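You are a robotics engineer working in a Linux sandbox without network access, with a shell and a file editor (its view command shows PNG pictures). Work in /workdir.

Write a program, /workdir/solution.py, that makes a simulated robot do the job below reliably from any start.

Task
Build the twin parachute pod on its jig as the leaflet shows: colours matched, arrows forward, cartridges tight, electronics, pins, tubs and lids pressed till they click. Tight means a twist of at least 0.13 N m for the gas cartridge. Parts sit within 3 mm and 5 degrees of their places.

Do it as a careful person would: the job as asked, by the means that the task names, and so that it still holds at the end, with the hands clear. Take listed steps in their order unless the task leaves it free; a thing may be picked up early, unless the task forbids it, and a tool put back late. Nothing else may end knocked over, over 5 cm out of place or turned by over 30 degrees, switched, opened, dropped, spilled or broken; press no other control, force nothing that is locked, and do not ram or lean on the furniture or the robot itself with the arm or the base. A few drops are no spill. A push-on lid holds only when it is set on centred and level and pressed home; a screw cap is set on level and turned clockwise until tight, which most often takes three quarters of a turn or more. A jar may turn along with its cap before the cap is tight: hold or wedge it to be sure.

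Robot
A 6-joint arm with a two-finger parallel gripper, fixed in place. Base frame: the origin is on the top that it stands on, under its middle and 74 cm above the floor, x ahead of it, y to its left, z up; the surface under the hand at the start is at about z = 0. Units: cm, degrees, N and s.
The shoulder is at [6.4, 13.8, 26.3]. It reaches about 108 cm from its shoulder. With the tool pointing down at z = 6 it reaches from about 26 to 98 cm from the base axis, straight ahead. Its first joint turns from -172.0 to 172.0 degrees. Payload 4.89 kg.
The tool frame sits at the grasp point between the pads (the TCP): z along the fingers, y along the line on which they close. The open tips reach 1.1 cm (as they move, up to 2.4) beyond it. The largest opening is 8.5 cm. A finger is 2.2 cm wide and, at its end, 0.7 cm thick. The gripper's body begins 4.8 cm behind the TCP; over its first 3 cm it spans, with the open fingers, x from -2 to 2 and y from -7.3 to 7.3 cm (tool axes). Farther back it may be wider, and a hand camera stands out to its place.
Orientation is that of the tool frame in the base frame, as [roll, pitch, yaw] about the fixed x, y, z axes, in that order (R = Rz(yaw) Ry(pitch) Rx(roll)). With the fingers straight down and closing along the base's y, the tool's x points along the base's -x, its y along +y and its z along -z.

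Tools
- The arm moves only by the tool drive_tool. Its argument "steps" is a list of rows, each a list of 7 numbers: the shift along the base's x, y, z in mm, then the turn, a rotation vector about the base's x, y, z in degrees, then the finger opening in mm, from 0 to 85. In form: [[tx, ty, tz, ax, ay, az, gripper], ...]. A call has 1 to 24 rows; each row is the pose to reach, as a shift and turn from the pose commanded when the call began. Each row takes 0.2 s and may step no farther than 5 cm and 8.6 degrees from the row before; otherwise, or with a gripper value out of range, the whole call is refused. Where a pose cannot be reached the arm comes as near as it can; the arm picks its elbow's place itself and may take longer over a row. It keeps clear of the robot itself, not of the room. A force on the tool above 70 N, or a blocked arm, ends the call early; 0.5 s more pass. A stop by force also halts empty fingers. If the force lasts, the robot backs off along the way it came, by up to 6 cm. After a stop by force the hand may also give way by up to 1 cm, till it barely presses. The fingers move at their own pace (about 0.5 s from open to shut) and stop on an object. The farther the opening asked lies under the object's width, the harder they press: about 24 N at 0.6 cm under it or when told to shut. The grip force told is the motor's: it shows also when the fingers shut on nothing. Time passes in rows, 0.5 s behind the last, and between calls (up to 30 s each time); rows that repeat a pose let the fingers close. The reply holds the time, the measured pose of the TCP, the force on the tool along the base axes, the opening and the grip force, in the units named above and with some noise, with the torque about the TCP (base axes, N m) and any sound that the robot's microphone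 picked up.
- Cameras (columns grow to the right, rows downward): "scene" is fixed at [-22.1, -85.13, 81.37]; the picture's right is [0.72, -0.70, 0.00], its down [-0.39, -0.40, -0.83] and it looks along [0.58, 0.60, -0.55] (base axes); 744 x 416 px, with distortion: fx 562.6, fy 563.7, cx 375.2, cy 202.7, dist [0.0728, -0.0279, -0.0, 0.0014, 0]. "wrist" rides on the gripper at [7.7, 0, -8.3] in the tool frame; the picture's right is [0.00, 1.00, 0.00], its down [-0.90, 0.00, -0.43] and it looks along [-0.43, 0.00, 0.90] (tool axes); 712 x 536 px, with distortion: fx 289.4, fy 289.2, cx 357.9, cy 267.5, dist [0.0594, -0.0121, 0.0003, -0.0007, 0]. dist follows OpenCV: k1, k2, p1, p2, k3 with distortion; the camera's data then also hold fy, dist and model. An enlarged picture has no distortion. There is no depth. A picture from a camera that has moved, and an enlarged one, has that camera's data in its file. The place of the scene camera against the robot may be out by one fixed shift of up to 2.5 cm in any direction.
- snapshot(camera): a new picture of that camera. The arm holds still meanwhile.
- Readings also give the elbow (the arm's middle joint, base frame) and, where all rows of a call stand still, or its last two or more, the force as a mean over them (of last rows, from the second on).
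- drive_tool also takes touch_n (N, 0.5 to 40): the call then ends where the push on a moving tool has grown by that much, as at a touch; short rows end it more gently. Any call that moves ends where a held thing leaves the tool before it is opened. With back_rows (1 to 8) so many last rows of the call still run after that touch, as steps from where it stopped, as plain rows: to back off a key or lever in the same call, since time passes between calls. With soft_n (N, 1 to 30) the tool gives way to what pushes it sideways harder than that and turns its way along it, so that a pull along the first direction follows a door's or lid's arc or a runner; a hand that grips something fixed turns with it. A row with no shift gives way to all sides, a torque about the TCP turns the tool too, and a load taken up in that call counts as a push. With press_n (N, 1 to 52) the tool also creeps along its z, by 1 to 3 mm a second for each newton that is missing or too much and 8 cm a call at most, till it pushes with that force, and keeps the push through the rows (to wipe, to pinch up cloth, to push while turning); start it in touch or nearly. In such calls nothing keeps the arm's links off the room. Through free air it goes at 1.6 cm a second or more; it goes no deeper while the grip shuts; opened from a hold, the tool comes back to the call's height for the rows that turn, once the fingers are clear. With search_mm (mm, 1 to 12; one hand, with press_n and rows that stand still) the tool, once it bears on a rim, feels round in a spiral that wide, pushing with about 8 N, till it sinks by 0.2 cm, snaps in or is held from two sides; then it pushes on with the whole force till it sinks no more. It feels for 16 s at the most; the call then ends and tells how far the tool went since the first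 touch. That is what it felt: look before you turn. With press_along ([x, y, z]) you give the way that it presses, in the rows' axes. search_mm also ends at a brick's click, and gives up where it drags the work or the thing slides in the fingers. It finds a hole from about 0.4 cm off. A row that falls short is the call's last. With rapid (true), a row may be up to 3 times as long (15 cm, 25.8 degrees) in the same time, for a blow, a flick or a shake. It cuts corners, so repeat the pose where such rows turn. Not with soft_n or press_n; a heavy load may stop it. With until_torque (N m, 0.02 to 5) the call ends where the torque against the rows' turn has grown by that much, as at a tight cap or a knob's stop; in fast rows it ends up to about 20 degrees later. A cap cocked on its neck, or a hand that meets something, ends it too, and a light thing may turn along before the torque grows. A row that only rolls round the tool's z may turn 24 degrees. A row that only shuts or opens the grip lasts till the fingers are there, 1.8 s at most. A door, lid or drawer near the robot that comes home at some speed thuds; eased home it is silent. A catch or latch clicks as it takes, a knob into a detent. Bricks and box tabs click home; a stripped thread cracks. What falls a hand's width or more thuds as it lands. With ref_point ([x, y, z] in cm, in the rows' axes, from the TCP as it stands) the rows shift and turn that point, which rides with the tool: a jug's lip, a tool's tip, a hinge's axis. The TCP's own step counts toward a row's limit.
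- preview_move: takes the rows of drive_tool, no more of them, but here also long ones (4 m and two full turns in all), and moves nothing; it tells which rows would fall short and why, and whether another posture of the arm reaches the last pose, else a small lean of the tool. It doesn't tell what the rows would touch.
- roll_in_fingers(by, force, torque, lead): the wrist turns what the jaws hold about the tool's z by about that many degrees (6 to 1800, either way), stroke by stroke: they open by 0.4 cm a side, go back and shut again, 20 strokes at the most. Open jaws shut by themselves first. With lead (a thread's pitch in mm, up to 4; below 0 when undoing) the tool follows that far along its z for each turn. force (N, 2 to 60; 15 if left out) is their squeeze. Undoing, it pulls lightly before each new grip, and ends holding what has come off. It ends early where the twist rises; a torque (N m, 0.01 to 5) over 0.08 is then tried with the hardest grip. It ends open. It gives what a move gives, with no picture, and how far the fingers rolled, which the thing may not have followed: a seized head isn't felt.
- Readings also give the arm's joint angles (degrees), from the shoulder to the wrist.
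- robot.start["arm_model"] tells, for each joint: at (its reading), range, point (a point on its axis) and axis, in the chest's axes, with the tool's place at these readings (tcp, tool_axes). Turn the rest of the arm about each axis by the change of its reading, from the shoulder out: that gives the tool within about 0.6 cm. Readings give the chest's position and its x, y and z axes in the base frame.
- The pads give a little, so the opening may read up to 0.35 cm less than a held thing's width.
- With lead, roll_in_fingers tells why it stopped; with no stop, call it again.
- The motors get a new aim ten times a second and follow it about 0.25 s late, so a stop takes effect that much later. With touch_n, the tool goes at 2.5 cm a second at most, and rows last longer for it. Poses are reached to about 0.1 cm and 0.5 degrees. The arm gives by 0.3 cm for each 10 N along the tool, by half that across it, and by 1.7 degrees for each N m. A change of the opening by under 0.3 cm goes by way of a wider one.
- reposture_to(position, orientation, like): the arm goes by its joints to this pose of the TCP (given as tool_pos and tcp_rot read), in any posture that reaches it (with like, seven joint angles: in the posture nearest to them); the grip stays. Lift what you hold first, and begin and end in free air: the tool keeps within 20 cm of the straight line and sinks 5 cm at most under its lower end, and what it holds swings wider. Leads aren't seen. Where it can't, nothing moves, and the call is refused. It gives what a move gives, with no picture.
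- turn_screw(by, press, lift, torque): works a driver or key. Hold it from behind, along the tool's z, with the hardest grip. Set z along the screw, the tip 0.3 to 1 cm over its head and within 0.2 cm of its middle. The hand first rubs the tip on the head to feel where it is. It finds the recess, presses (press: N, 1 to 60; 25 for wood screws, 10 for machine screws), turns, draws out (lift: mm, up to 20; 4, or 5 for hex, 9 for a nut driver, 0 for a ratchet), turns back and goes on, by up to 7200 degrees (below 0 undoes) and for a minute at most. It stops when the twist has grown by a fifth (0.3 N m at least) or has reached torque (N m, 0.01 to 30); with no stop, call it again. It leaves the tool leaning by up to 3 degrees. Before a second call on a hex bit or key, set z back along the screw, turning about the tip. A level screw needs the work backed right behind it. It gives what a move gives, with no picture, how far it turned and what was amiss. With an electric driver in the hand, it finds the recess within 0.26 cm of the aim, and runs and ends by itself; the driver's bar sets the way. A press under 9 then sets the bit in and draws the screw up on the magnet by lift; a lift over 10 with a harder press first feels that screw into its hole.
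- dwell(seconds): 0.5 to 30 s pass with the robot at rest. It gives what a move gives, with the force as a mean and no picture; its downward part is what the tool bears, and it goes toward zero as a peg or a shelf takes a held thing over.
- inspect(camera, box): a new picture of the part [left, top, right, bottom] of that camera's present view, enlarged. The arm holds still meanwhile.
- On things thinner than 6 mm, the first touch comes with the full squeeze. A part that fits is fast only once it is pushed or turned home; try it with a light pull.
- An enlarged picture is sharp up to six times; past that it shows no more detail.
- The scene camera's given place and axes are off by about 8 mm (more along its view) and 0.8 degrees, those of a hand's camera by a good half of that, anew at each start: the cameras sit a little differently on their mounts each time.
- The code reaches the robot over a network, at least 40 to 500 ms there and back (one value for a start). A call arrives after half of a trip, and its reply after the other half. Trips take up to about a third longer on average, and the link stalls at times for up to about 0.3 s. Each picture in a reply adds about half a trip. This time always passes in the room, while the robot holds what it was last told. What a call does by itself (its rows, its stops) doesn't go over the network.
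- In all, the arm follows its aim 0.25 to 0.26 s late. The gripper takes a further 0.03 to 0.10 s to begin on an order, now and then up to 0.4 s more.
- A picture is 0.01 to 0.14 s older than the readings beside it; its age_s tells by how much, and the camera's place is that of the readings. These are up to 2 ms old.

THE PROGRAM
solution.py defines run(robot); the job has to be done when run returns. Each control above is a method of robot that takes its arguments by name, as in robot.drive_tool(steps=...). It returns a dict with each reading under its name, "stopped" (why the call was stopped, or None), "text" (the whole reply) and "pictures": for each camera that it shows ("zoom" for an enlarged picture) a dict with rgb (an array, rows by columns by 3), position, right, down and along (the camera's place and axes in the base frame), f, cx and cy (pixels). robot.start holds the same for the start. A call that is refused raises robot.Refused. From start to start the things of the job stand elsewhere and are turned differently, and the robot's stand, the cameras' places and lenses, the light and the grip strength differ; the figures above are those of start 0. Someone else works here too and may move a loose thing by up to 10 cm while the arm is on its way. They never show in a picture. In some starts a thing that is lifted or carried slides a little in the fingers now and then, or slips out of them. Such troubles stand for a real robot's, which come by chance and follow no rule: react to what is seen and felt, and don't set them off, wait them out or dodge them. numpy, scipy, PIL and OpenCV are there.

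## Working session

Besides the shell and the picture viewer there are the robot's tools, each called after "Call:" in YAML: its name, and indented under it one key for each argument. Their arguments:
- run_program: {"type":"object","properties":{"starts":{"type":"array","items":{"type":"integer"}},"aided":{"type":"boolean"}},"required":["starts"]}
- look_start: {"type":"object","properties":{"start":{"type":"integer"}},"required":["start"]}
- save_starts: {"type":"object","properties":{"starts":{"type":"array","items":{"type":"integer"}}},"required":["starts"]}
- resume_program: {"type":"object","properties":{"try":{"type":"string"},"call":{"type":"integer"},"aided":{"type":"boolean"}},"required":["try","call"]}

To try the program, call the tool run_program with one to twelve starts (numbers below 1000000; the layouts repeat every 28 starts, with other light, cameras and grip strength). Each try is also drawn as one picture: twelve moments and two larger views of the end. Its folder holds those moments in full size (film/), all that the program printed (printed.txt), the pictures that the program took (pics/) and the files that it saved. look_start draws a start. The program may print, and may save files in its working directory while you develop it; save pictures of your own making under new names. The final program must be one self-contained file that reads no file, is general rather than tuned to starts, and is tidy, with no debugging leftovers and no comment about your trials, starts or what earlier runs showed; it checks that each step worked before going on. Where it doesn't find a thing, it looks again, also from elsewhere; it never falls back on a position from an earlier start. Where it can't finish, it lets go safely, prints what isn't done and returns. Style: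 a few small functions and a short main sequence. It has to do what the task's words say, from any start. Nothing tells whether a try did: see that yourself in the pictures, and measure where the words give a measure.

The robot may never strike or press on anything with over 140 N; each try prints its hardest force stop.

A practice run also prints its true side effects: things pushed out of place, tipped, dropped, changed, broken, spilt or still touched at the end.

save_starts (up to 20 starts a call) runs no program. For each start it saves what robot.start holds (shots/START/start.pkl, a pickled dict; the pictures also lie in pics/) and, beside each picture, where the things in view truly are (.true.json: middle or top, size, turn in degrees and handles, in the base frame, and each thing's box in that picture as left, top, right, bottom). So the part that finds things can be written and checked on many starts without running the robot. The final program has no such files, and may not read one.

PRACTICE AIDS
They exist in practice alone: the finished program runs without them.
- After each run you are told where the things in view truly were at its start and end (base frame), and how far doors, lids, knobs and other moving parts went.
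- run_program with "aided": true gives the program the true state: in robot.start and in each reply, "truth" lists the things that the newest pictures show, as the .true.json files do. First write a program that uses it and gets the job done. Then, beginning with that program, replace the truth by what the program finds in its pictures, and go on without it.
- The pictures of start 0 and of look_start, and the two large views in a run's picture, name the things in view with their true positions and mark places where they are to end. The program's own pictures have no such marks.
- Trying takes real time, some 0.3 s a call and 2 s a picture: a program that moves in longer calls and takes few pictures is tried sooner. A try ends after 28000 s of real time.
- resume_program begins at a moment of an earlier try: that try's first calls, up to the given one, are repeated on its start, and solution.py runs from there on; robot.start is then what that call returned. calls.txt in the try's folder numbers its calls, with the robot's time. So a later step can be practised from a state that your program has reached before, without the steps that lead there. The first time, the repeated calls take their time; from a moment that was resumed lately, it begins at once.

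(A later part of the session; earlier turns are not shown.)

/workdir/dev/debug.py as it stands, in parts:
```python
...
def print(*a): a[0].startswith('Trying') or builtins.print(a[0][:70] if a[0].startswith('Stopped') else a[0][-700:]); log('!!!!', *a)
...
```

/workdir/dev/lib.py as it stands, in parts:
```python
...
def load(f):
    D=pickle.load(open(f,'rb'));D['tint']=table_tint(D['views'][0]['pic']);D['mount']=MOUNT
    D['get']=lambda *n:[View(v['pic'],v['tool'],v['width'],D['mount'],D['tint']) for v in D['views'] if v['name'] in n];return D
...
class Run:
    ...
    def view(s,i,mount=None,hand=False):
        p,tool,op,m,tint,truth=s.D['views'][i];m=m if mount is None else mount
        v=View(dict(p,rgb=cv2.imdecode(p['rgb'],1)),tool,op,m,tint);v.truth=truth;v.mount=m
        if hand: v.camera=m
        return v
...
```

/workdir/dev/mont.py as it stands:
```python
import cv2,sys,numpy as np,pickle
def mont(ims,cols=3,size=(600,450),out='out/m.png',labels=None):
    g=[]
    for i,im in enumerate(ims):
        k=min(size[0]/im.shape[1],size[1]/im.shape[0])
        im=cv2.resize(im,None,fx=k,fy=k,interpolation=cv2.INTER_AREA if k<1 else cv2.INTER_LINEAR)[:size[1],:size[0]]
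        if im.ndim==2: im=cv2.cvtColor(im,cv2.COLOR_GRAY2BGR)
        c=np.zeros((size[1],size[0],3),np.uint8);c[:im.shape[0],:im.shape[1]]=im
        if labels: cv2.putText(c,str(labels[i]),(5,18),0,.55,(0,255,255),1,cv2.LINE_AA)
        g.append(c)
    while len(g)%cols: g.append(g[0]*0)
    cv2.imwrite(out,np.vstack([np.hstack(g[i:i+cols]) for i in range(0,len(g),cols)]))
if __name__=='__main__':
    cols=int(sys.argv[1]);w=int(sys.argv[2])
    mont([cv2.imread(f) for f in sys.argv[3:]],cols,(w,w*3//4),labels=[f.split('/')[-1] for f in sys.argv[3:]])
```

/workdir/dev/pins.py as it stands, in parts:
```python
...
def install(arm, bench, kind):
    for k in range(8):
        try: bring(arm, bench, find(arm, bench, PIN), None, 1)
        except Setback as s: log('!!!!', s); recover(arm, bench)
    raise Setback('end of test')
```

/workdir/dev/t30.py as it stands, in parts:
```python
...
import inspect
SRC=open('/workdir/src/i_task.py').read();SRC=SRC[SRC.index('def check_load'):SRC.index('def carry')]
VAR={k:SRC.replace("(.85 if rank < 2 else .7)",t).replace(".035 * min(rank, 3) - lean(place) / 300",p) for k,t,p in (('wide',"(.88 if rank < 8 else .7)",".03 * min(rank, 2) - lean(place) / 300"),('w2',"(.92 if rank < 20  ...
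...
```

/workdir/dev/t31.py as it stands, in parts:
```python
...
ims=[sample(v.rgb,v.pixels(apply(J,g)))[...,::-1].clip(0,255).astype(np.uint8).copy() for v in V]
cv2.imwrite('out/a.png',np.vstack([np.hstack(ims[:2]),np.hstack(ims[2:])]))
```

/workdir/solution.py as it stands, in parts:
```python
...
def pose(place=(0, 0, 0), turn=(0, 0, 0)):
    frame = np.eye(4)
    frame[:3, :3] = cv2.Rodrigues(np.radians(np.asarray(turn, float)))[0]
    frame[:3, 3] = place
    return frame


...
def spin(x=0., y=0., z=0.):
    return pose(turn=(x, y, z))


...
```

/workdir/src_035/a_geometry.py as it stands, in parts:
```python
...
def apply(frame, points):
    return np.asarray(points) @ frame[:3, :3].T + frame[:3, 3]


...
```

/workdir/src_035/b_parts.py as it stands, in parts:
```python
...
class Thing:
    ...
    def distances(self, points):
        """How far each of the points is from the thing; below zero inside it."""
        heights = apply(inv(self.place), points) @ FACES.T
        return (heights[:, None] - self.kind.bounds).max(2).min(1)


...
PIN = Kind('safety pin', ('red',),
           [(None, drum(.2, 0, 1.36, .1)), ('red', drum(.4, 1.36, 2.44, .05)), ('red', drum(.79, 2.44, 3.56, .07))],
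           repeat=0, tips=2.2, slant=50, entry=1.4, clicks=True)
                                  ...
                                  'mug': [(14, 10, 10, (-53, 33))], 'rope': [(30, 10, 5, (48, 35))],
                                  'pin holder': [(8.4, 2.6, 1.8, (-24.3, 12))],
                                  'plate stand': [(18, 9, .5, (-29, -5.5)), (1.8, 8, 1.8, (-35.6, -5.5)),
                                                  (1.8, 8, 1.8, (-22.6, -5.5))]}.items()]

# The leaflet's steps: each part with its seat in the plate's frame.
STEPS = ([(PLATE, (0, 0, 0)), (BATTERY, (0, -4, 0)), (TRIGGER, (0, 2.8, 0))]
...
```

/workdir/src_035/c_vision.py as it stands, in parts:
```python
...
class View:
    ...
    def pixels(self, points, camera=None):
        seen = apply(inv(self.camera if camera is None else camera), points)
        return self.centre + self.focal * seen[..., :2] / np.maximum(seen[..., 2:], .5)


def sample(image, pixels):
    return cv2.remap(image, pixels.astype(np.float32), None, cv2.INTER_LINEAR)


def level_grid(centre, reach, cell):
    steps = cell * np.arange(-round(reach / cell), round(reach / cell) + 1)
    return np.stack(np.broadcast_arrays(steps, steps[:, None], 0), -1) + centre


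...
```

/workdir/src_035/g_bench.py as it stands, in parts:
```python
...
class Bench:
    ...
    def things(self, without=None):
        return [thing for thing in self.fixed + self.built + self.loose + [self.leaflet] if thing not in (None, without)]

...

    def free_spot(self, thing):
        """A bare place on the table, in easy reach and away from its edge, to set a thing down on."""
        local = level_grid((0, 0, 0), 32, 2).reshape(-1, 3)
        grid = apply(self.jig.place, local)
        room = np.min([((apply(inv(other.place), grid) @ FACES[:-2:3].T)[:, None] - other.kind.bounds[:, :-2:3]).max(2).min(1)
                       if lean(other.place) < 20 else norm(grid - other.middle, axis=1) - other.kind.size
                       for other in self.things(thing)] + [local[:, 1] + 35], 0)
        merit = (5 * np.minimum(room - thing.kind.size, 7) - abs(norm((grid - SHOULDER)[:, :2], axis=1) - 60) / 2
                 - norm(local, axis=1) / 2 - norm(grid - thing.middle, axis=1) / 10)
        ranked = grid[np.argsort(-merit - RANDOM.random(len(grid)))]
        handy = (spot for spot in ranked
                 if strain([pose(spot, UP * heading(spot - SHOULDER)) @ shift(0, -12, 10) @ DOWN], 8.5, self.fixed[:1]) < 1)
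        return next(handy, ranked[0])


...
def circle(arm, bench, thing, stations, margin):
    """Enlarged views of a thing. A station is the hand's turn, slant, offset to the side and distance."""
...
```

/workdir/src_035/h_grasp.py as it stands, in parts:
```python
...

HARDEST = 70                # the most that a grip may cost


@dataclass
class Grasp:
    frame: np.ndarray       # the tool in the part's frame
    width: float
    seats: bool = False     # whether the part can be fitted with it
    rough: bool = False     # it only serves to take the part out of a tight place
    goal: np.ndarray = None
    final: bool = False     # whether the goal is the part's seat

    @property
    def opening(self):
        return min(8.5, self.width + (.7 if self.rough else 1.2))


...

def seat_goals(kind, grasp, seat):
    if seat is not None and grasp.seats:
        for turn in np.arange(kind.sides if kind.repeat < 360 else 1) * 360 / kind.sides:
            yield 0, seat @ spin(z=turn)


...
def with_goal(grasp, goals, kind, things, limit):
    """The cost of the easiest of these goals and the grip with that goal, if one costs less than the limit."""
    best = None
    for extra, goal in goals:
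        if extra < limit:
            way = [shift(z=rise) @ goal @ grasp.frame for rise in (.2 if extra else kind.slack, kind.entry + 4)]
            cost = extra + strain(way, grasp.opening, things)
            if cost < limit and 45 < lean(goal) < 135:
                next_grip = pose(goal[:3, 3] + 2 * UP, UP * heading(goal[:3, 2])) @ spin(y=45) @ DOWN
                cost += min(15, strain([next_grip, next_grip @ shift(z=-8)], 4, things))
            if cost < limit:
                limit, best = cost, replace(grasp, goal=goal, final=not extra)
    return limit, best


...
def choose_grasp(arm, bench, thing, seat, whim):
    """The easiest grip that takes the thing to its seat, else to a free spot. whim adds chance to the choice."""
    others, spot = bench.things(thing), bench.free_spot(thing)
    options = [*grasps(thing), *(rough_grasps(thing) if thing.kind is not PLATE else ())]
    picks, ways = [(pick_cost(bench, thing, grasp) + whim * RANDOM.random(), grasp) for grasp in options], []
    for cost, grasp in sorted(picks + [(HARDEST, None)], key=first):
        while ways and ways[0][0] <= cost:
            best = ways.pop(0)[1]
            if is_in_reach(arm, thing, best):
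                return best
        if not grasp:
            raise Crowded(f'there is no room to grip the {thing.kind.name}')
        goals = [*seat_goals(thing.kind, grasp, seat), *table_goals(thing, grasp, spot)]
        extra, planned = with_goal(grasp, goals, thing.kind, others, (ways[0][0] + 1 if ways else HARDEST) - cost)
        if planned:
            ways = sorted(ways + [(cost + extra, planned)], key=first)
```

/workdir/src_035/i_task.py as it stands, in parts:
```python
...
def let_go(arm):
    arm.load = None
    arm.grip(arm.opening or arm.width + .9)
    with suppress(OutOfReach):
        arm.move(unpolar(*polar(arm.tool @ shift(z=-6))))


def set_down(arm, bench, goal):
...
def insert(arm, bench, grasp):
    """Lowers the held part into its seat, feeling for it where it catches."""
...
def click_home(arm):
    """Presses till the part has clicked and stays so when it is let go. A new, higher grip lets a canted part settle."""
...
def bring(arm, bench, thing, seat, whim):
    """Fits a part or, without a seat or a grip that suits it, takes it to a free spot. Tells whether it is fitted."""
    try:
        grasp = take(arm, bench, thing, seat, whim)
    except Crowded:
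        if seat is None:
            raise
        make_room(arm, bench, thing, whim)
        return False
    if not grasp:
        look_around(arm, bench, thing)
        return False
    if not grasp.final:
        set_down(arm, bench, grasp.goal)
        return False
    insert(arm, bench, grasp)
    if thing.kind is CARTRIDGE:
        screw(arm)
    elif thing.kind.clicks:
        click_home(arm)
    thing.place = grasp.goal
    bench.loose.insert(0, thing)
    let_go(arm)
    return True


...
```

```bash
cd /workdir && cat dev/lib.py && cat > dev/t32.py <<'E'
exec(open('/workdir/dev/lib.py').read())
R=Run('036*');J=[g for g in R.fits if g[1]=='jig'][-1][4][1];n=len(R.D['views']);V=[R.view(i) for i in range(n-4,n)]
for z in (1.8,2.0,2.1,2.3,2.6):
  out=[]
  for v in V:
    for cx in (-26.4,-21.6):
        g=level_grid((cx,12.5,z),.7,.02)
        im=sample(v.rgb,v.pixels(apply(J,g))).mean(2)
        m=im<np.median(im)*.75
        out.append(g[m].mean(0)[:2])
  o=np.array(out).reshape(4,2,2)
  print(z,o.mean(0).round(3).tolist(),o.std(0).round(3).tolist())
E
python3 dev/t32.py; python3 - <<'E'
import json,glob
for s in range(28):
    for f in sorted(glob.glob(f'/workdir/shots/{s}/pics/*scene*.true.json')):
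        d=json.load(open(f))
        L=d if isinstance(d,list) else d.get('things',d)
        print(s,[(t['centre'],t['tilt'],t['foot_top_z'][0]) for t in L if 'pin' in t['name']])
E
```

```text
import pickle,glob,sys,time,os
sys.path.insert(0,'/workdir/dev')
from mont import mont
for f in sorted(glob.glob('/workdir/src/[a-z]_*.py')): exec(compile(open(f).read(),f,'exec'))
np.set_printoptions(precision=2,suppress=True,linewidth=220)
KIND={'carrier plate':PLATE,'white piston':PISTON,'green trigger unit':TRIGGER,'yellow backup battery':BATTERY,'gas cartridge':CARTRIDGE,'red safety pin':PIN,'leaflet':LEAFLET,'jig':JIG}
for c in BAYS: KIND.update({c+' tub':TUBS[c],c+' lid':LIDS[c],c+' packed parachute':PARACHUTES[c]})
def truepose(o): return pose([*o['centre'][:2],o['foot_top_z'][0]],[0,0,o['yaw']])
def draw(kind,place,view,im=None,reach=3):
    if im is None: im=(255*(view.rgb[...,::-1].clip(0,255)/255)**.7*(.6+.4*view.open[...,None])).astype(np.uint8).copy()
    e=edge_points(kind,place,view,reach);p=view.pixels(apply(place,e[:,:3]))
    for a,b in zip(p,e): cv2.circle(im,tuple(np.int32(a*8)),12,(255,0,255) if b[7]<1.5 else (0,255,0) if norm(a-b[5:7])<1 else (0,0,255),-1,cv2.LINE_AA,3)
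    return im
def crop(im,kind,place,view,m=1.35):
    p=view.pixels(apply(place,kind.points));c=(p.max(0)+p.min(0))/2;h=int(np.clip(np.ptp(p,axis=0).max()*m,20,900));return cv2.getRectSubPix(im,(h,h),tuple(map(float,c)))
def show(T): return '%s yaw %.1f tilt %s'%(T[:3,3],heading(T[:3,0]),swing(UP,T[:3,2])[:2].round(1))
FILES=sorted(glob.glob('/workdir/runs/014_*/views.pkl'))
def load(f):
    D=pickle.load(open(f,'rb'));D['tint']=table_tint(D['views'][0]['pic']);D['mount']=MOUNT
    D['get']=lambda *n:[View(v['pic'],v['tool'],v['width'],D['mount'],D['tint']) for v in D['views'] if v['name'] in n];return D
BYNAME={k.name:k for k in KIND.values()}
class Run:
    def __init__(s,name):
        s.D=pickle.load(open(glob.glob(f'/workdir/runs/{name}/debug.pkl')[0],'rb'));s.fits=s.D['fits'];s.name=name
    def view(s,i,mount=None,hand=False):
        p,tool,op,m,tint,truth=s.D['views'][i];m=m if mount is None else mount
        v=View(dict(p,rgb=cv2.imdecode(p['rgb'],1)),tool,op,m,tint);v.truth=truth;v.mount=m
        if hand: v.camera=m
        return v
    def overlay(s,i):
        F=[f for f in s.fits if i in f[3]];v=s.view(i,hand=bool(F) and 'check_load' in F[-1][0])
        if F: return draw(BYNAME[F[-1][1]],F[-1][4][1],v)
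        return (255*(v.rgb[...,::-1].clip(0,255)/255)**.7).astype(np.uint8)
1.8 [[-26.484, 12.468], [-21.569, 12.475]] [[0.212, 0.211], [0.215, 0.21]]
2.0 [[-26.458, 12.463], [-21.603, 12.468]] [[0.084, 0.083], [0.088, 0.082]]
2.1 [[-26.446, 12.461], [-21.618, 12.465]] [[0.021, 0.019], [0.026, 0.017]]
2.3 [[-26.42, 12.454], [-21.651, 12.46]] [[0.108, 0.11], [0.106, 0.111]]
2.6 [[-26.382, 12.446], [-21.7, 12.451]] [[0.3, 0.301], [0.295, 0.302]]
0 [([22.3, -15.6, 2.3], 0, 0.5), ([39.5, 5.6, 1.8], 0, 0.0)]
1 [([45.9, 18.0, 1.8], 0, 0.0), ([73.0, -18.0, 2.4], 0, 0.6)]
2 [([50.3, -11.5, 2.4], 0, 0.6), ([69.0, -4.7, 1.8], 0, 0.0)]
3 [([30.4, -18.3, 1.8], 0, 0.0), ([33.6, -32.3, 1.8], 0, 0.0)]
4 [([67.3, -15.7, 1.8], 0, 0.0), ([38.6, 3.1, 1.8], 0, 0.0)]
5 [([45.0, -32.9, 1.8], 0, 0.0), ([44.8, -53.0, 0.6], 76, -0.8)]
6 [([43.1, -53.5, 1.8], 0, 0.0), ([22.1, -27.6, 2.3], 0, 0.5)]
7 [([45.6, -32.6, 1.8], 0, 0.0), ([38.3, -36.7, 1.8], 0, 0.0)]
8 [([-11.9, 41.4, 1.8], 0, 0.0), ([24.4, 58.3, 2.4], 0, 0.6)]
9 [([37.8, -21.1, 1.8], 0, 0.0), ([6.4, -36.3, 1.8], 0, 0.0)]
10 [([40.3, 42.0, 1.8], 0, 0.0), ([49.3, 46.7, 1.8], 0, 0.0)]
11 [([36.6, -21.6, 1.8], 0, 0.0), ([29.5, -50.3, 1.8], 0, 0.0)]
12 [([24.4, -25.1, 2.3], 0, 0.5), ([40.7, -20.2, 1.8], 0, 0.0)]
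13 [([70.5, -3.4, 1.8], 0, 0.0), ([62.5, 0.3, 1.8], 0, 0.0)]
14 [([30.3, -39.5, 1.8], 0, 0.0), ([14.8, -37.3, 1.8], 0, 0.0)]
15 [([39.1, 10.8, 1.8], 0, 0.0), ([19.4, -20.9, 1.8], 0, 0.0)]
16 [([14.1, -44.9, 1.8], 0, 0.0), ([38.1, -41.0, 1.8], 0, 0.0)]
17 [([64.1, 2.7, 1.8], 0, 0.0), ([68.8, -8.5, 1.8], 0, 0.0)]
18 [([55.1, -1.2, 1.8], 0, 0.0), ([47.7, 1.5, 1.8], 0, 0.0)]
19 [([42.5, -51.2, 1.8], 0, 0.0), ([24.9, -46.3, 2.4], 0, 0.6)]
20 [([8.8, -27.1, 2.3], 0, 0.5), ([23.5, -32.5, 1.8], 0, 0.0)]
21 [([31.1, -0.7, 1.8], 0, 0.0), ([42.6, -12.7, 1.8], 0, 0.0)]
22 [([71.5, -5.4, 1.8], 0, 0.0), ([72.2, -12.3, 1.8], 0, 0.0)]
23 [([41.8, -21.5, 1.8], 0, 0.0), ([16.6, -52.8, 1.8], 0, 0.0)]
24 [([15.5, -39.2, 1.8], 0, 0.0), ([20.9, -46.4, 1.8], 0, 0.0)]
25 [([43.3, 20.6, 1.8], 0, 0.0), ([82.0, -12.3, 0.8], 92, -0.3)]
26 [([39.1, -8.1, 1.8], 0, 0.0), ([49.4, -1.8, 1.8], 0, 0.0)]
27 [([43.3, -49.0, 1.8], 0, 0.0), ([9.6, -35.4, 1.8], 0, 0.0)]
```

```bash
cd /workdir && ls runs | awk -F_ '{print $1}' | uniq -c | tail -22; cat dev/debug.py; sed -n 1,400p src/c_vision.py
```

```text
      1 015
      2 016
      1 017
      6 018
      2 019
      6 020
     10 021
      6 022
      1 023
      2 024
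      4 025
      4 026
      4 027
      2 028
     10 029
      2 030
      2 031
      1 032
     12 033
      1 034
      6 035
      1 036


# ================= development wrapper (not part of the final program)
import pickle, time, traceback, builtins
np.set_printoptions(precision=2, suppress=True, linewidth=220)
LOG = open('log.txt', 'w', buffering=1); DBG = dict(n=0, t=0, truth={}, views=[], fits=[], depth=0)
def log(*a): builtins.print('%4d %5.0f' % (DBG['n'], DBG['t']), ' ' * DBG['depth'], *a, file=LOG)
def print(*a): a[0].startswith('Trying') or builtins.print(a[0][:70] if a[0].startswith('Stopped') else a[0][-700:]); log('!!!!', *a)
def show(T): return '%s y%.1f t%s' % (T[:3, 3], heading(T[:3, 0]), swing(UP, T[:3, 2])[:2].round(1))
NAMES = {'carrier plate': 'plate', 'white piston': 'piston', 'green trigger unit': 'trigger unit', 'yellow backup battery': 'battery', 'red safety pin': 'safety pin', 'orange packed parachute': 'orange parachute', 'blue packed parachute': 'blue parachute'}
def err(t):
    T = DBG['truth'].get(t.kind.name, []); c = apply(t.place, UP * .75) if t.kind is PLATE else t.middle
    if not T: return ''
    o = min(T, key=lambda o: norm(c - o['centre']))
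    return ' ERR %s yaw %s tilt %s' % ((c - o['centre']).round(2), o['yaw'], o['tilt'])
def fmt(x):
    if isinstance(x, Thing): return '<%s %.2f %s%s>' % (x.kind.name, x.score, show(x.place), err(x))
    if isinstance(x, Kind): return x.name
    if isinstance(x, Grasp): return '<grasp w%.1f tilt %d final %s>' % (x.width, 999 if x.rough else 180 - lean(x.frame), x.final)
    if isinstance(x, np.ndarray): return show(x) if x.shape == (4, 4) else str(x)
    if isinstance(x, float): return '%.2f' % x
    if isinstance(x, View): return 'v%d' % x.id
    if isinstance(x, (list, tuple)): return '[' + ' '.join(map(fmt, x)) + ']'
    return '' if isinstance(x, (Arm, Bench)) else str(x)
class Spy:
    def __init__(s, r): s.r = r; s.start = r.start; s.Refused = r.Refused
    def __getattr__(s, name):
        def call(**k):
            DBG['n'] += 1
            r = getattr(s.r, name)(**k); DBG['t'] = r.get('t', DBG['t'])
            seen = {}
            for o in (r.get('truth') or []) if r.get('pictures') else []:
                if 'centre' in o: seen.setdefault(NAMES.get(o['name'], o['name']), []).append(o)
            for n, T in seen.items():
                old = DBG['truth'].get(n, []); cnt = 2 if n in ('piston', 'safety pin', 'gas cartridge') else 1
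                for o in T:
                    if len(old) >= cnt and min(norm(np.subtract(o['centre'], p['centre'])) for p in old) > .35 and not (DBG['arm'].load and DBG['arm'].load.kind.name == n): log('   MOVED', n, [p['centre'] for p in old], '->', o['centre'], o['tilt'])
                keep = sorted(old, key=lambda p: -min(norm(np.subtract(o['centre'], p['centre'])) for o in T))
                DBG['truth'][n] = (T + [p for p in keep if min(norm(np.subtract(o['centre'], p['centre'])) for o in T) > .35])[:cnt]
            o = {a: b for a, b in k.items() if a not in ('steps', 'press_along')}
            if name not in ('inspect', 'snapshot') and (o or r['stopped'] or r.get('heard') or 'short' in r['text']):
                log('  >', name[:5], o, r.get('tool_pos'), 'F', r.get('wrist_force'), 'w', r.get('gripper_width'), ' ; '.join(l[:110] for l in r['text'].split('\n') if not l.startswith(('chest', 'elbow', 'joint', 't:', 'tool_pos', 'tcp_rot', 'wrist_f', 'torque', 'gripper_w', 'grasp_f', 'mean f', 'truth'))).replace("the force on the tool changed by as much as was asked; the commanded pose now lies on the", 'touch'))
            return r
        return call
def traced(name, enter=False):
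    f = globals()[name]
    def g(*a, **k):
        if enter: log(name, *[fmt(x) for x in a if not isinstance(x, (Arm, Bench))])
        DBG['depth'] += 1; DBG.setdefault('stack', []).append(name); t = time.process_time()
        if name == 'check_load': old = a[0].load.place
        try: r = f(*a, **k)
        finally: DBG['depth'] -= 1; DBG['stack'].pop()
        if name == 'fit':
            if 'check_load' not in DBG['stack']: DBG['fits'].append((list(DBG['stack']), a[0].name, a[1], [v.id for v in a[2]], r))
            if DBG['stack'][-1] in ('is_seated', 'study', 'find_jig', 'survey'): log('fit', a[0].name, fmt(a[2]), '%.2f' % r[0], 'moved', *between(a[1], r[1]), *(between(np.eye(4), r[2]) if k else ()))
        elif name == 'detect':
            for x in r: log('   cand', fmt(x))
        elif name == 'check_load': DBG['fits'].append((['check_load'], a[0].load.kind.name, old, [len(DBG['views']) - 1], (a[0].load.score, a[0].load.place, 0))); log('load', 'v%d' % (len(DBG['views']) - 1), 'slid', *[x.round(2) for x in between(old, a[0].load.place)], fmt(Thing(a[0].load.kind, a[0].tool @ a[0].load.place, a[0].load.score)), 'w', a[0].width)
        elif name in ('survey', 'look_around'): log('loose', len(a[1].loose), 'of', len(a[1].wanted()), 'cpu %.0f' % (time.process_time() - t), fmt(a[1].leaflet))
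        elif not enter and 'detect' not in DBG['stack'] and 'recognise' not in DBG['stack'] and 'examine' not in DBG['stack']: log(name, *[fmt(x) for x in a if isinstance(x, list) or name == 'choose_grasp' and isinstance(x, Thing)], '->', fmt(r), 'mark %.2f' % marked(r.kind, r.place, a[1]) if name == 'recognise' else 'v%d' % (len(DBG['views']) - 1), 'cpu %.1f' % (time.process_time() - t))
        return r
    globals()[name] = g
for n in ('install', 'pick', 'insert', 'set_down', 'recover', 'look_around', 'survey', 'drag_out', 'make_room'): traced(n, True)
for n in ('fit', 'detect', 'recognise', 'refine', 'choose_grasp', 'check_load', 'study', 'find_jig', 'is_seated', 'examine'): traced(n)
_view = View.__init__
def view_init(s, picture, tool, opening, mount, tint):
    _view(s, picture, tool, opening, mount, tint); s.id = len(DBG['views'])
    DBG['views'].append((dict(picture, rgb=cv2.imencode('.png', picture['rgb'])[1]), tool, opening, mount, tint, dict(DBG['truth'])))
View.__init__ = view_init
_arm = Arm.__init__
def arm_init(s, r): DBG['arm'] = s; _arm(s, r)
Arm.__init__ = arm_init
_run = run
def run(robot):
    try: _run(Spy(robot))
    except Exception: print(traceback.format_exc())
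    log('END cpu', time.process_time())
    pickle.dump({k: DBG[k] for k in ('views', 'fits')}, open('debug.pkl', 'wb'))
# ---------------------------------------------------------------- seeing

MOUNT = shift(7.7, 0, -8.3) @ spin(y=-25.5) @ spin(z=90)


def fingertip(opening):
    """How far the fingertips reach beyond the TCP."""
    return np.sqrt(32.66 - (opening / 2 - .59) ** 2) - 3.31


def hand_outline(opening):
    """Convex pieces in the tool frame that cover the gripper in a picture."""
    gap, tip = opening / 2, fingertip(opening)
    pad = [(1.15, gap - .05, gap + 1.4, tip + .05), (1.15, gap - .05, gap + 1.5, tip - 3.8)]
    link = [(1.5, gap - .05, gap + 2.4, tip - 3.6), (2.1, gap - .3, gap + 3.6, tip - 5), (2.4, .3, 7.4, -6.5)]
    palm = [(1.6, 0, 2.6, -4.7), (2.4, 0, 4, -6.5)]
    return [np.array([[s * x, side * y, z] for x, *ys, z in piece for y in ys for s in (-1, 1)])
            for piece in (pad, link, palm) for side in (-1, 1)]


def chroma(rgb):
    red, green, blue = np.log(rgb + 8).transpose(2, 0, 1)
    return red - green, (red + green) / 2 - blue, np.maximum(np.maximum(red, green), blue)


def table_tint(picture):
    """The table's colour, which all others are measured against: the warmest of the large pale areas."""
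    redness, warmth, light = chroma(cv2.GaussianBlur(picture['rgb'][:300].astype(np.float32), (0, 0), 2))
    pale = (light > np.percentile(light, 30)) & (np.hypot(redness, warmth) < .45)
    table = pale & (abs(warmth - np.percentile(warmth[pale], 90)) < .05)
    return np.median(redness[table]), np.median(warmth[table])


def classify(rgb, tint):
    """For each colour, how much each pixel belongs to it."""
    redness, warmth, light = chroma(rgb)
    redness, warmth = redness - tint[0], warmth - tint[1]
    hue, strength = heading((redness, warmth)), np.hypot(redness, warmth)
    bare = (strength < .04) & (light > 4.2)
    light = light - (np.percentile(light[bare], 75) if bare.mean() > .02 else 5)
    maps = {name: ramp(abs(wrap(hue - middle)), spread + 5, spread) * ramp(strength, weak, weak + .2)
            for name, middle, spread, weak in [('red', 20, 15, .25), ('orange', 55, 11, .25), ('yellow', 82, 10, .15),
                                               ('green', 183, 20, .15), ('blue', 243, 15, .5)]}
    grey = 1 - np.max(list(maps.values()), 0)
    white = grey * ramp(warmth, -.035, -.07) * ramp(light, -.9, -.6)
    steel = ramp(warmth, -.14, -.2)
    table = ramp(strength, .08, .05) * ramp(light, -1.3, -1)
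    dark = np.maximum(grey * (1 - table) * ramp(light, -.35, -.65), ramp(light, -1, -1.3))
    return dict(maps, white=white, steel=white * steel, pale=white * (1 - steel), dark=dark, table=table)


class View:
    """A picture of the hand camera, with the tool's pose at that moment."""

    def __init__(self, picture, tool, opening, mount, tint):
        self.tool, self.camera = tool, tool @ mount
        self.focal = np.array([picture['f'], picture.get('fy', picture['f'])])
        self.centre = np.array([picture['cx'], picture['cy']])
        rgb = picture['rgb'].astype(np.float32)
        self.open = np.ones(rgb.shape[:2], np.float32)
        if 'dist' in picture:
            lens = np.r_[np.c_[np.diag(self.focal), self.centre], [UP]]
            rgb, self.open = (cv2.undistort(image, lens, np.array(picture['dist'], float)) for image in (rgb, self.open))
        self.rgb = cv2.GaussianBlur(rgb, (0, 0), .9)
        for piece in hand_outline(opening):
            cv2.fillConvexPoly(self.open, cv2.convexHull(self.pixels(apply(tool, piece)).astype(np.int32)), 0)
        self.maps = {name: image * self.open for name, image in classify(self.rgb, tint).items()}

    def pixels(self, points, camera=None):
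        seen = apply(inv(self.camera if camera is None else camera), points)
        return self.centre + self.focal * seen[..., :2] / np.maximum(seen[..., 2:], .5)


def sample(image, pixels):
    return cv2.remap(image, pixels.astype(np.float32), None, cv2.INTER_LINEAR)


def level_grid(centre, reach, cell):
    steps = cell * np.arange(-round(reach / cell), round(reach / cell) + 1)
    return np.stack(np.broadcast_arrays(steps, steps[:, None], 0), -1) + centre


def contours(kind, place, view):
    """The colour and the contour points of each piece as the view sees it, the nearest piece last."""
    eye = apply(inv(place), view.camera[:3, 3])
    for colour, points in sorted(kind.pieces, key=lambda piece: -abs(piece[1][:, 2].mean() - eye[2])):
        if len(points) != 7:
            pixels = view.pixels(apply(place, points)).astype(np.float32)
            points = points[cv2.convexHull(pixels, clockwise=True, returnPoints=False)[:, 0]]
        yield colour, points


def stencils(kind, place, view, cell, half):
    """Where the view would show each colour of the thing, and a rim around it, in the level plane through it."""
    eye, middle = view.camera[:3, 3], apply(place, kind.middle)
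    names = list({colour for colour, _ in kind.pieces if colour})
    labels = np.zeros((2 * half + 1,) * 2, np.uint8)
    for colour, points in contours(kind, place, view):
        rays = apply(place, points) - eye
        flat = (eye + rays * (middle[2] - eye[2]) / rays[:, 2:] - middle)[:, :2] / cell + half
        cv2.fillPoly(labels, [np.int32(flat * 16)], names.index(colour) + 1 if colour else 255, shift=4)
    rim = (cv2.dilate(labels, cv2.getStructuringElement(cv2.MORPH_ELLIPSE, (9, 9))) > 0) & (labels == 0)
    return {name: np.float32(labels == k + 1) for k, name in enumerate(names) if (labels == k + 1).any()}, np.float32(rim)


def match(kind, views, places, reach):
    """Slides each of these poses, which share their middle, over the pictures. Gives the best score and its pose."""
    cell, half = kind.size / 22, 36
    grid = level_grid(apply(places[0], kind.middle), half * cell + reach, cell)
    totals = [0] * len(places)
    for view in views:
        pixels = view.pixels(grid)
        maps = {name: sample(image, pixels) for name, image in view.maps.items()}
        around = 1 - np.minimum(1, sum(maps[name] for name in kind.colours) + .3 * (1 - sample(view.open, pixels)))
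        for k, place in enumerate(places):
            inside, rim = stencils(kind, place, view, cell, half)
            agree = sum(cv2.matchTemplate(maps[name], mask, cv2.TM_CCORR) / mask.sum() ** .4 for name, mask in inside.items())
            agree /= max(1, sum(mask.sum() ** .6 for mask in inside.values()))
            totals[k] += agree * cv2.matchTemplate(around, rim, cv2.TM_CCORR) / (rim.sum() + 1) / len(views)
    found = []
    for total, place in zip(totals, places):
        _, score, _, at = cv2.minMaxLoc(total)
        found.append((score, shift(*(np.array(at) - len(total) // 2) * cell) @ place))
    return max(found, key=first)


def spots(kind, views, centre, reach, count):
    """Where the views agree on a patch of this kind's colour and size."""
    cell = min(1, kind.radius / 3)
    grid = level_grid([*centre[:2], centre[2] + .6 * kind.height], reach + 2 * kind.radius, cell)
    votes, seen = 0, .3
    for view in views:
        pixels = view.pixels(grid)
        weight = np.float32((view.camera[2, 3] / norm(grid - view.camera[:3, 3], axis=2)) ** 4)
        votes += weight * sample(view.maps[kind.colours[0]], pixels)
        seen += weight * sample(view.open, pixels)
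    near, far = (cv2.GaussianBlur(votes / seen, (0, 0), scale * kind.radius / cell) for scale in (.5, 1.1))
    response = near - far
    peaks = (response == cv2.dilate(response, np.ones((7, 7)))) & (response > .02)
    peaks &= abs(grid[..., :2] - centre[:2]).max(2) <= reach
    return grid[peaks][np.argsort(-response[peaks])[:count], :2]


def edge_points(kind, place, view, reach):
    """Points on the thing's visible contours, with the normal there and the picture's edge along it."""
    covered = cv2.dilate(np.pad(np.uint8(view.open[1:-1, 1:-1] < 1), 1, constant_values=1), np.ones((9, 9)))
    offsets = np.arange(-reach - 3, reach + 3.1, .5)
    rows = [np.zeros((0, 8))]
    for colour, corners in list(contours(kind, place, view))[::-1]:
        ring = np.r_[corners, corners[:1]]
        outline = view.pixels(apply(place, ring))
        sides = np.diff(outline, axis=0)
        ends = np.r_[0, np.cumsum(norm(sides, axis=1) + 1e-9)]
        along = np.arange(1e-3, ends[-1], max(2, np.sqrt(ends[-1]) / 4))
        points = np.array([np.interp(along, ends, ring[:, axis]) for axis in range(3)]).T
        normals = (sides[:, ::-1] * [-1, 1] / np.diff(ends)[:, None])[np.searchsorted(ends, along) - 1]
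        pixels = view.pixels(apply(place, points))
        column, row = np.clip(pixels, 0, np.array(covered.shape[::-1]) - 1).astype(int).T
        points, normals, pixels = (a[covered[row, column] == 0] for a in (points, normals, pixels))
        cv2.fillPoly(covered, [np.int32(outline)], 1)
        cv2.polylines(covered, [np.int32(outline)], True, 1, 3)
        if len(points):
            lines = pixels[:, None] + offsets[:, None] * normals[:, None]
            offset, strength = strongest_edge(view, colour, lines)
            rows.append(np.c_[points, normals, lines[:, 0] + offset[:, None] * normals, strength])
    return np.vstack(rows)


def strongest_edge(view, colour, lines):
    """Along each line of half-pixel steps: where, in pixels, the colour ends, and how sharply."""
    values = sample(view.rgb, lines)
    slope = norm(values[:, 7:-3] - values[:, 3:-7], axis=2)
    merit = slope[:, 1:-1] * (slope[:, 1:-1] >= slope[:, :-2]) * (slope[:, 1:-1] > slope[:, 2:])
    if colour:
        inside = sample(view.maps[colour], lines)
        merit *= .2 + np.clip(inside[:, :-12] - inside[:, 12:], -.2, 1)
    line, best = np.arange(len(lines)), merit.argmax(1)
    before, top, after = (slope[line, best + k] for k in range(3))
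    return (best + 6 + np.clip((before - after) / (before - 2 * top + after - 1e-6) / 2, -1, 1)) / 2, merit[line, best]


def fit(kind, place, views, doubt, reach=.5, calibrate=False):
    """Draws a pose onto the edges in the views. doubt: how far it may be off along and about the base axes.

    Gives the share of the contours that lie on edges, the pose and, if asked for, the error of the camera's mount."""
    middle = apply(place, kind.middle)
    doubt = np.r_[doubt, [.3, .3, .3, .5, .5, .5] * calibrate]

    def poses(x):
        x = x * doubt
        return pose(middle + x[:3], x[3:6]) @ pose(-middle) @ place, pose(x[6:9], x[9:]) if calibrate else np.eye(4)

    def misses(x):
        moved, error = poses(x)
        return np.concatenate([((view.pixels(apply(moved, e[:, :3]), camera @ error) - e[:, 5:7]) * e[:, 3:5]).sum(1)
                               for view, camera, e in zip(views, cameras, edges)])

    x, cameras = np.zeros(len(doubt)), [view.camera for view in views]
    scale = np.mean([view.focal[0] / norm(view.camera[:3, 3] - middle) for view in views])
    for span in np.geomspace(max(reach * scale, 3), 2.5, 5):
        found = [edge_points(kind, poses(x)[0], view, span) for view in views]
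        edges = [e[e[:, 7] > 1.5] for e in found]
        noise = max(.5, span / 4)
        for _ in range(5):
            miss = misses(x)
            slopes = np.array([misses(x + step) - miss for step in 1e-3 * np.eye(len(x))]) * 1e3
            weighted = slopes / (noise ** 2 + miss ** 2) / 10
            x = x - np.linalg.solve(weighted @ slopes.T + np.eye(len(x)), weighted @ miss + x)
        for view, camera in zip(views, cameras):
            view.camera = camera @ poses(x)[1]
    support = (abs(misses(x)) < max(1, .04 * scale)).sum() / (sum(map(len, found)) + 1)
    return (support, *poses(x))
```

```bash
cd /workdir && cat > dev/t33.py <<'E'
exec(open('/workdir/dev/lib.py').read())
ims=[]
for d in sorted(glob.glob('runs/029*')+glob.glob('runs/033*')+glob.glob('runs/035*')):
    R=Run(d[5:]);F=[g for g in R.fits if g[1]=='jig'][-1];J=F[4][1]
    lf=[g for g in R.fits if g[1]=='leaflet'][0]
    v=R.view(lf[3][0])
    g=level_grid((-24,12.5,2.1),7,.05)[60:-60]
    im=sample(v.rgb,v.pixels(apply(J,g)))[...,::-1];im=(im*150/im.mean()).clip(0,255).astype(np.uint8).copy()
    for x in (-2.4,2.4): cv2.circle(im,(int(140+x/.05),80),10,(0,255,0),1)
    cv2.putText(im,d[5:],(2,12),0,.4,(0,0,255));ims.append(im)
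cv2.imwrite('out/a.png',np.vstack([np.hstack(ims[i:i+4]) for i in range(0,28,4)]))
E
python3 dev/t33.py
```

```text
(no output)
```

View /workdir/out/a.png

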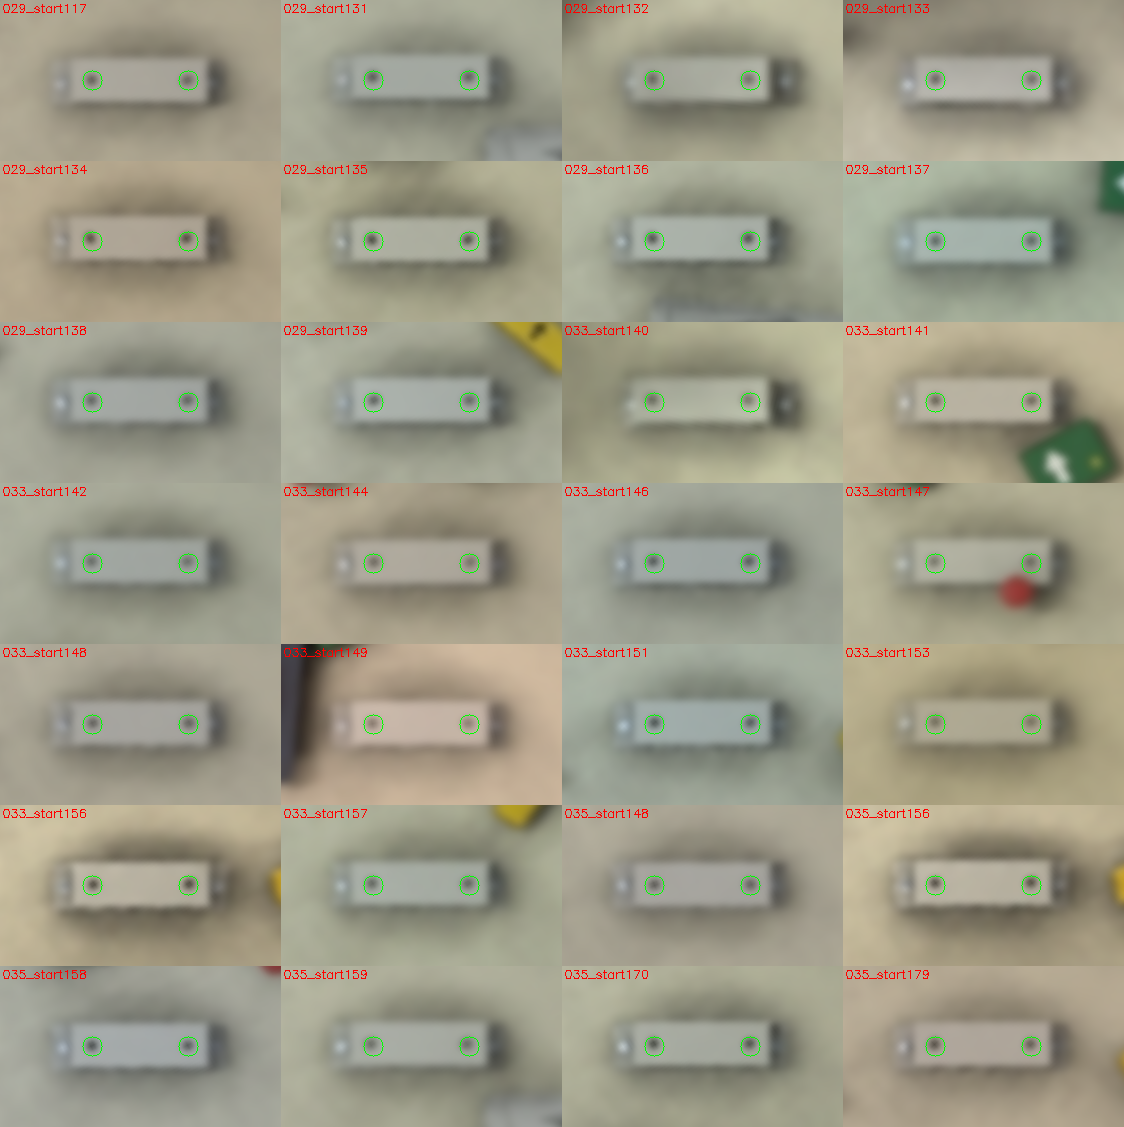

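```bash
cd /workdir && cat dev/ed.py && python3 - <<'E'
exec(open('/workdir/dev/ed.py').read())
import re
def rep(f,a,b):
    s=open(f).read(); assert s.count(a)==1,(f,a,s.count(a)); open(f,'w').write(s.replace(a,b))
rep('src/b_parts.py',"'pin holder': [(8.4, 2.6, 1.8, (-24.3, 12))],","'pin holder': [(6.8, 2.2, 2.1, (-24, 12.5)), (9, 2.4, .4, (-24, 12.5))],")
rep('src/b_parts.py',"""                                                  (1.8, 8, 1.8, (-22.6, -5.5))]}.items()]
""","""                                                  (1.8, 8, 1.8, (-22.6, -5.5))]}.items()]
PIN_RESTS = [(-26.4, 12.5, .75), (-21.6, 12.5, .75)]                # a pin's foot in the holes of the holder
""")
rep('src/g_bench.py',"""    def free_spot(self, thing):""","""    def free_holes(self, thing):
        \"\"\"The poses in which the holder can take this thing.\"\"\"
        holes = [Thing(PIN, self.jig.place @ pose(rest)) for rest in PIN_RESTS if thing.kind is PIN]
        return [hole.place for hole in holes if all(other.distances(hole.points).min() > .3 for other in self.loose)]

    def free_spot(self, thing):""")
rep('src/h_grasp.py',"""HARDEST = 70                # the most that a grip may cost
""","""HARDEST = 70                # the most that a grip may cost
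SEAT, HOLDER = 0, 6         # what it costs to take a part there; every way to the table costs more
""")
rep('src/h_grasp.py',"""    final: bool = False     # whether the goal is the part's seat
""","""    detour: float = SEAT    # the cost of that goal
""")
rep('src/h_grasp.py',"""def seat_goals(kind, grasp, seat):
    if seat is not None and grasp.seats:
        for turn in np.arange(kind.sides if kind.repeat < 360 else 1) * 360 / kind.sides:
            yield 0, seat @ spin(z=turn)
""","""def seat_goals(kind, grasp, seat, holes):
    \"\"\"Poses in the seat and in the holder's holes, with their cost.\"\"\"
    for cost, place in [(SEAT, seat)] + [(HOLDER, hole) for hole in holes]:
        if place is not None and grasp.seats:
            for turn in np.arange(kind.sides if kind.repeat < 360 else 1) * 360 / kind.sides:
                yield cost, place @ spin(z=turn)
""")
rep('src/h_grasp.py',"final=not extra","detour=extra")
rep('src/h_grasp.py',"""else to a free spot. whim adds chance to the choice.\"\"\"
    others, spot = bench.things(thing), bench.free_spot(thing)""","""else to a free place. whim adds chance to the choice.\"\"\"
    others, spot, holes = bench.things(thing), bench.free_spot(thing), bench.free_holes(thing)""")
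rep('src/h_grasp.py',"seat_goals(thing.kind, grasp, seat),","seat_goals(thing.kind, grasp, seat, holes),")
rep('src/i_task.py',"""    if not grasp.final:
        set_down(arm, bench, grasp.goal)""","""    if grasp.detour > HOLDER:
        set_down(arm, bench, grasp.goal)""")
rep('src/i_task.py',"""    elif thing.kind.clicks:
        click_home(arm)
    thing.place = grasp.goal
    bench.loose.insert(0, thing)
    let_go(arm)
    return True""","""    elif thing.kind.clicks and grasp.detour == SEAT:
        click_home(arm)
    thing.place = grasp.goal
    bench.loose.insert(0, thing)
    let_go(arm)
    return grasp.detour == SEAT""")
rep('src/i_task.py',"takes it to a free spot. Tells","takes it to a free place. Tells")
rep('dev/debug.py',"x.final","x.detour")
E
grep -n "final" src/*.py dev/*.py | head; sed -i 's/range(8)/range(5)/' dev/pins.py; ./mkx.sh dev/pins.py; python3 -c "import ast;ast.parse(open('solution.py').read())"; cat dg lg fd mk.sh
```

```text
import glob
def sub(old,new,count=1):
    hits=[f for f in sorted(glob.glob('/workdir/src/*.py'))+['/workdir/dev/debug.py'] if old in open(f).read()]
    assert len(hits)==1,(hits,old)
    s=open(hits[0]).read();assert count==0 or s.count(old)==count,(s.count(old),old);open(hits[0],'w').write(s.replace(old,new))
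def func(name,new,indent=''):
    import re
    for f in sorted(glob.glob('/workdir/src/*.py')):
        s=open(f).read();m=re.search(r'^%sdef %s\(.*?\n(?=\n+(?:%s)?\S|\n*\Z)'%(indent,name,indent),s,re.S|re.M)
        if m: open(f,'w').write(s[:m.start()]+new.strip('\n')+'\n'+s[m.end():]);return
    assert 0,name
dev/debug.py:3:# ================= development wrapper (not part of the final program)
dev/debug.py:19:    if isinstance(x, Grasp): return '<grasp w%.1f tilt %d final %s>' % (x.width, 999 if x.rough else 180 - lean(x.frame), x.detour)
dev/debug.py:52:        finally: DBG['depth'] -= 1; DBG['stack'].pop()
dev/t28.py:25:                if min(g1,g2)<.05 or not g.final: out.append('%s %.2f/%.2f t%d%s'%(kind.name,g1,g2,g.tilt,'' if g.final else ' NF'))
#!/usr/bin/env python3
import sys,re,glob,numpy as np
for pat in sys.argv[1:]:
  for f in sorted(glob.glob(f'/workdir/runs/{pat}/log.txt')):
    out=[];cur='';nload=0;stage=''
    for l in open(f):
        n=l[:4].strip();t=l[11:].strip()
        if t.startswith('install'): cur=t[8:].replace('safety ','').replace('gas ','')
        if t.startswith('pick'): nload=0
        if t.split(' ')[0] in('install','pick','insert','set_down','recover','look_around','survey','choose_grasp'): stage=t.split(' ')[0]
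        def add(s): out.append(f'{n}:{s}')
        if '!!!!' in t and 'is built' not in t: add(t[5:70].replace('Trying again: ','!'))
        elif t.startswith('MOVED') and stage=='choose_grasp':
            m=re.match(r'MOVED (.*?) (\[\[.*\]\]) -> (\[.*\]) (\S+)',t);d=min(np.linalg.norm(np.array(eval(m[2]))-eval(m[3]),axis=1))
            if max(p[2] for p in eval(m[2]))<5.1 and d>.8: add(f'moved {m[1]} {d:.0f} (at {cur})')
        elif t.startswith('load'):
            nload+=1;m=re.match(r'load (v\d+) slid \[(.*?)\] \[(.*?)\] <(.*?) (\d\.\d+)',t);d=np.array(m[2].split(),float);r=np.array(m[3].split(),float)
            if abs(d).max()>.25 or abs(r).max()>3 or float(m[5])<.7: add(f'slid#{nload} {m[4]} {m[1]} {np.linalg.norm(d):.1f} {np.linalg.norm(r):.0f}° s{m[5]}')
        elif t.startswith('is_seated') and 'False' in t: add('NOTSEATED '+cur)
        elif t.startswith(('set_down','look_around')): add(t.split(' ')[0])
        elif t.startswith('loose') and stage=='survey': add('survey '+'/'.join(t.split()[1:4:2]))
        elif t.startswith('recognise'):
            s=float(re.search(r' (\d\.\d+) ',t)[1])
            if s<.5: add(f'rec {cur} {t.split()[1]} {s}')
        elif t.startswith('fit'):
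            m=re.match(r'fit (.*?) \[(.*?)\] (\S+)',t)
            if float(m[3])<.5 and m[1]!='leaflet': add(f'fit {m[1]} {m[2][:4]} {m[3]}')
        elif t.startswith('>'):
            if 'passed its limit' in t: add('FORCE '+cur)
            h=re.search(r'heard: (.*?)( ;|$)',t)
            if h and not re.fullmatch(r'.{0,12}(snap|click)\S*',h[1]): add('heard '+h[1][:40])
            if re.search(r"press_n': [234]0",t): add('press'+re.search(r"press_n': (\d+)",t)[1]+' '+cur)
    print(f.split('/')[3],'|',' | '.join(out))
#!/bin/sh
# lg run from to [pattern]
awk -v a=$2 -v b=$3 '$1>=a && $1<=b' runs/$1/log.txt | grep -E "${4:-.}" | sed 's/  */ /g; s/\[ /[/g; s/ \]/]/g; s/stopped in row/row/; s/the tool went since the first touch/went/; s/\([^0-9]\)0\.\([0-9]\)/\1.\2/g' | cut -c1-${W:-200}
#!/usr/bin/env python3
# per step digest of fault runs
import sys,re,glob
for pat in sys.argv[1:]:
  for f in sorted(glob.glob(f'/workdir/runs/{pat}/log.txt')):
    steps=[]
    for l in open(f):
        n=l[:4].strip();t=l[11:].strip()
        if t.startswith('install'): steps.append([n+' '+t[8:].replace('safety ','').replace('gas ','').replace('orange ','o').replace('blue ','b')+':'])
        if not steps: continue
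        a=steps[-1].append
        if t.startswith('INJECT'): a('INJ')
        elif '!!!!' in t:
            for k,v in (('left the f','lost'),('out of reach','REACH'),('get hold','MISS'),('not click','NOCLICK'),('no room','CROWD'),('was found','NF'),('slid too','slid'),('not go in','NOIN'),('not in its','NOTSEAT'),('met some','BLOCKED'),('Stopped','STOP'),('built','ok'),('',t[5:40])):
                if k in t: a(v);break
        elif t.startswith('examine'):
            m=re.search(r'<.*? (\d\.\d+) .* t\[(.*?)\] ERR \[(.*?)\] yaw \S+ tilt (\d+)',t)
            if m:
                ln=sum(float(x)**2 for x in m[2].split())**.5;e=sum(float(x)**2 for x in m[3].split())**.5
                a(f'ex{m[1][1:]}/{m[4]}'+('' if e<.4 and abs(ln-int(m[4]))<8 else f'(e{e:.0f},{ln:.0f})'))
        elif t.startswith(('set_down','drag_out','make_room')): a({'s':'sd','d':'drag','m':'room'}[t[0]])
        elif t.startswith('survey') and len(steps)>1: a('SURVEY')
        elif 'pop' in t and 'heard' in t: a('pop')
        elif 'passed its limit' in t: a('FORCE')
    def rl(s):
        o=[]
        for x in s:
            if o and o[-1][0]==x:o[-1][1]+=1
            else:o.append([x,1])
        o=[x+(f'*{k}' if k>1 else '') for x,k in o];o=o if len(o)<18 else o[:14]+['...']+o[-2:]
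        return ' '.join(o).replace('INJ lost','I')
    print(f.split('/')[3],'|',' | '.join(rl(s) for s in steps if len(s)>1))
#!/bin/sh
cd /workdir; cat src/[a-z]_*.py > solution.py
[ "$1" = clean ] || cat dev/debug.py >> solution.py
python3 -m py_compile solution.py && rm -rf __pycache__; wc -l solution.py
```

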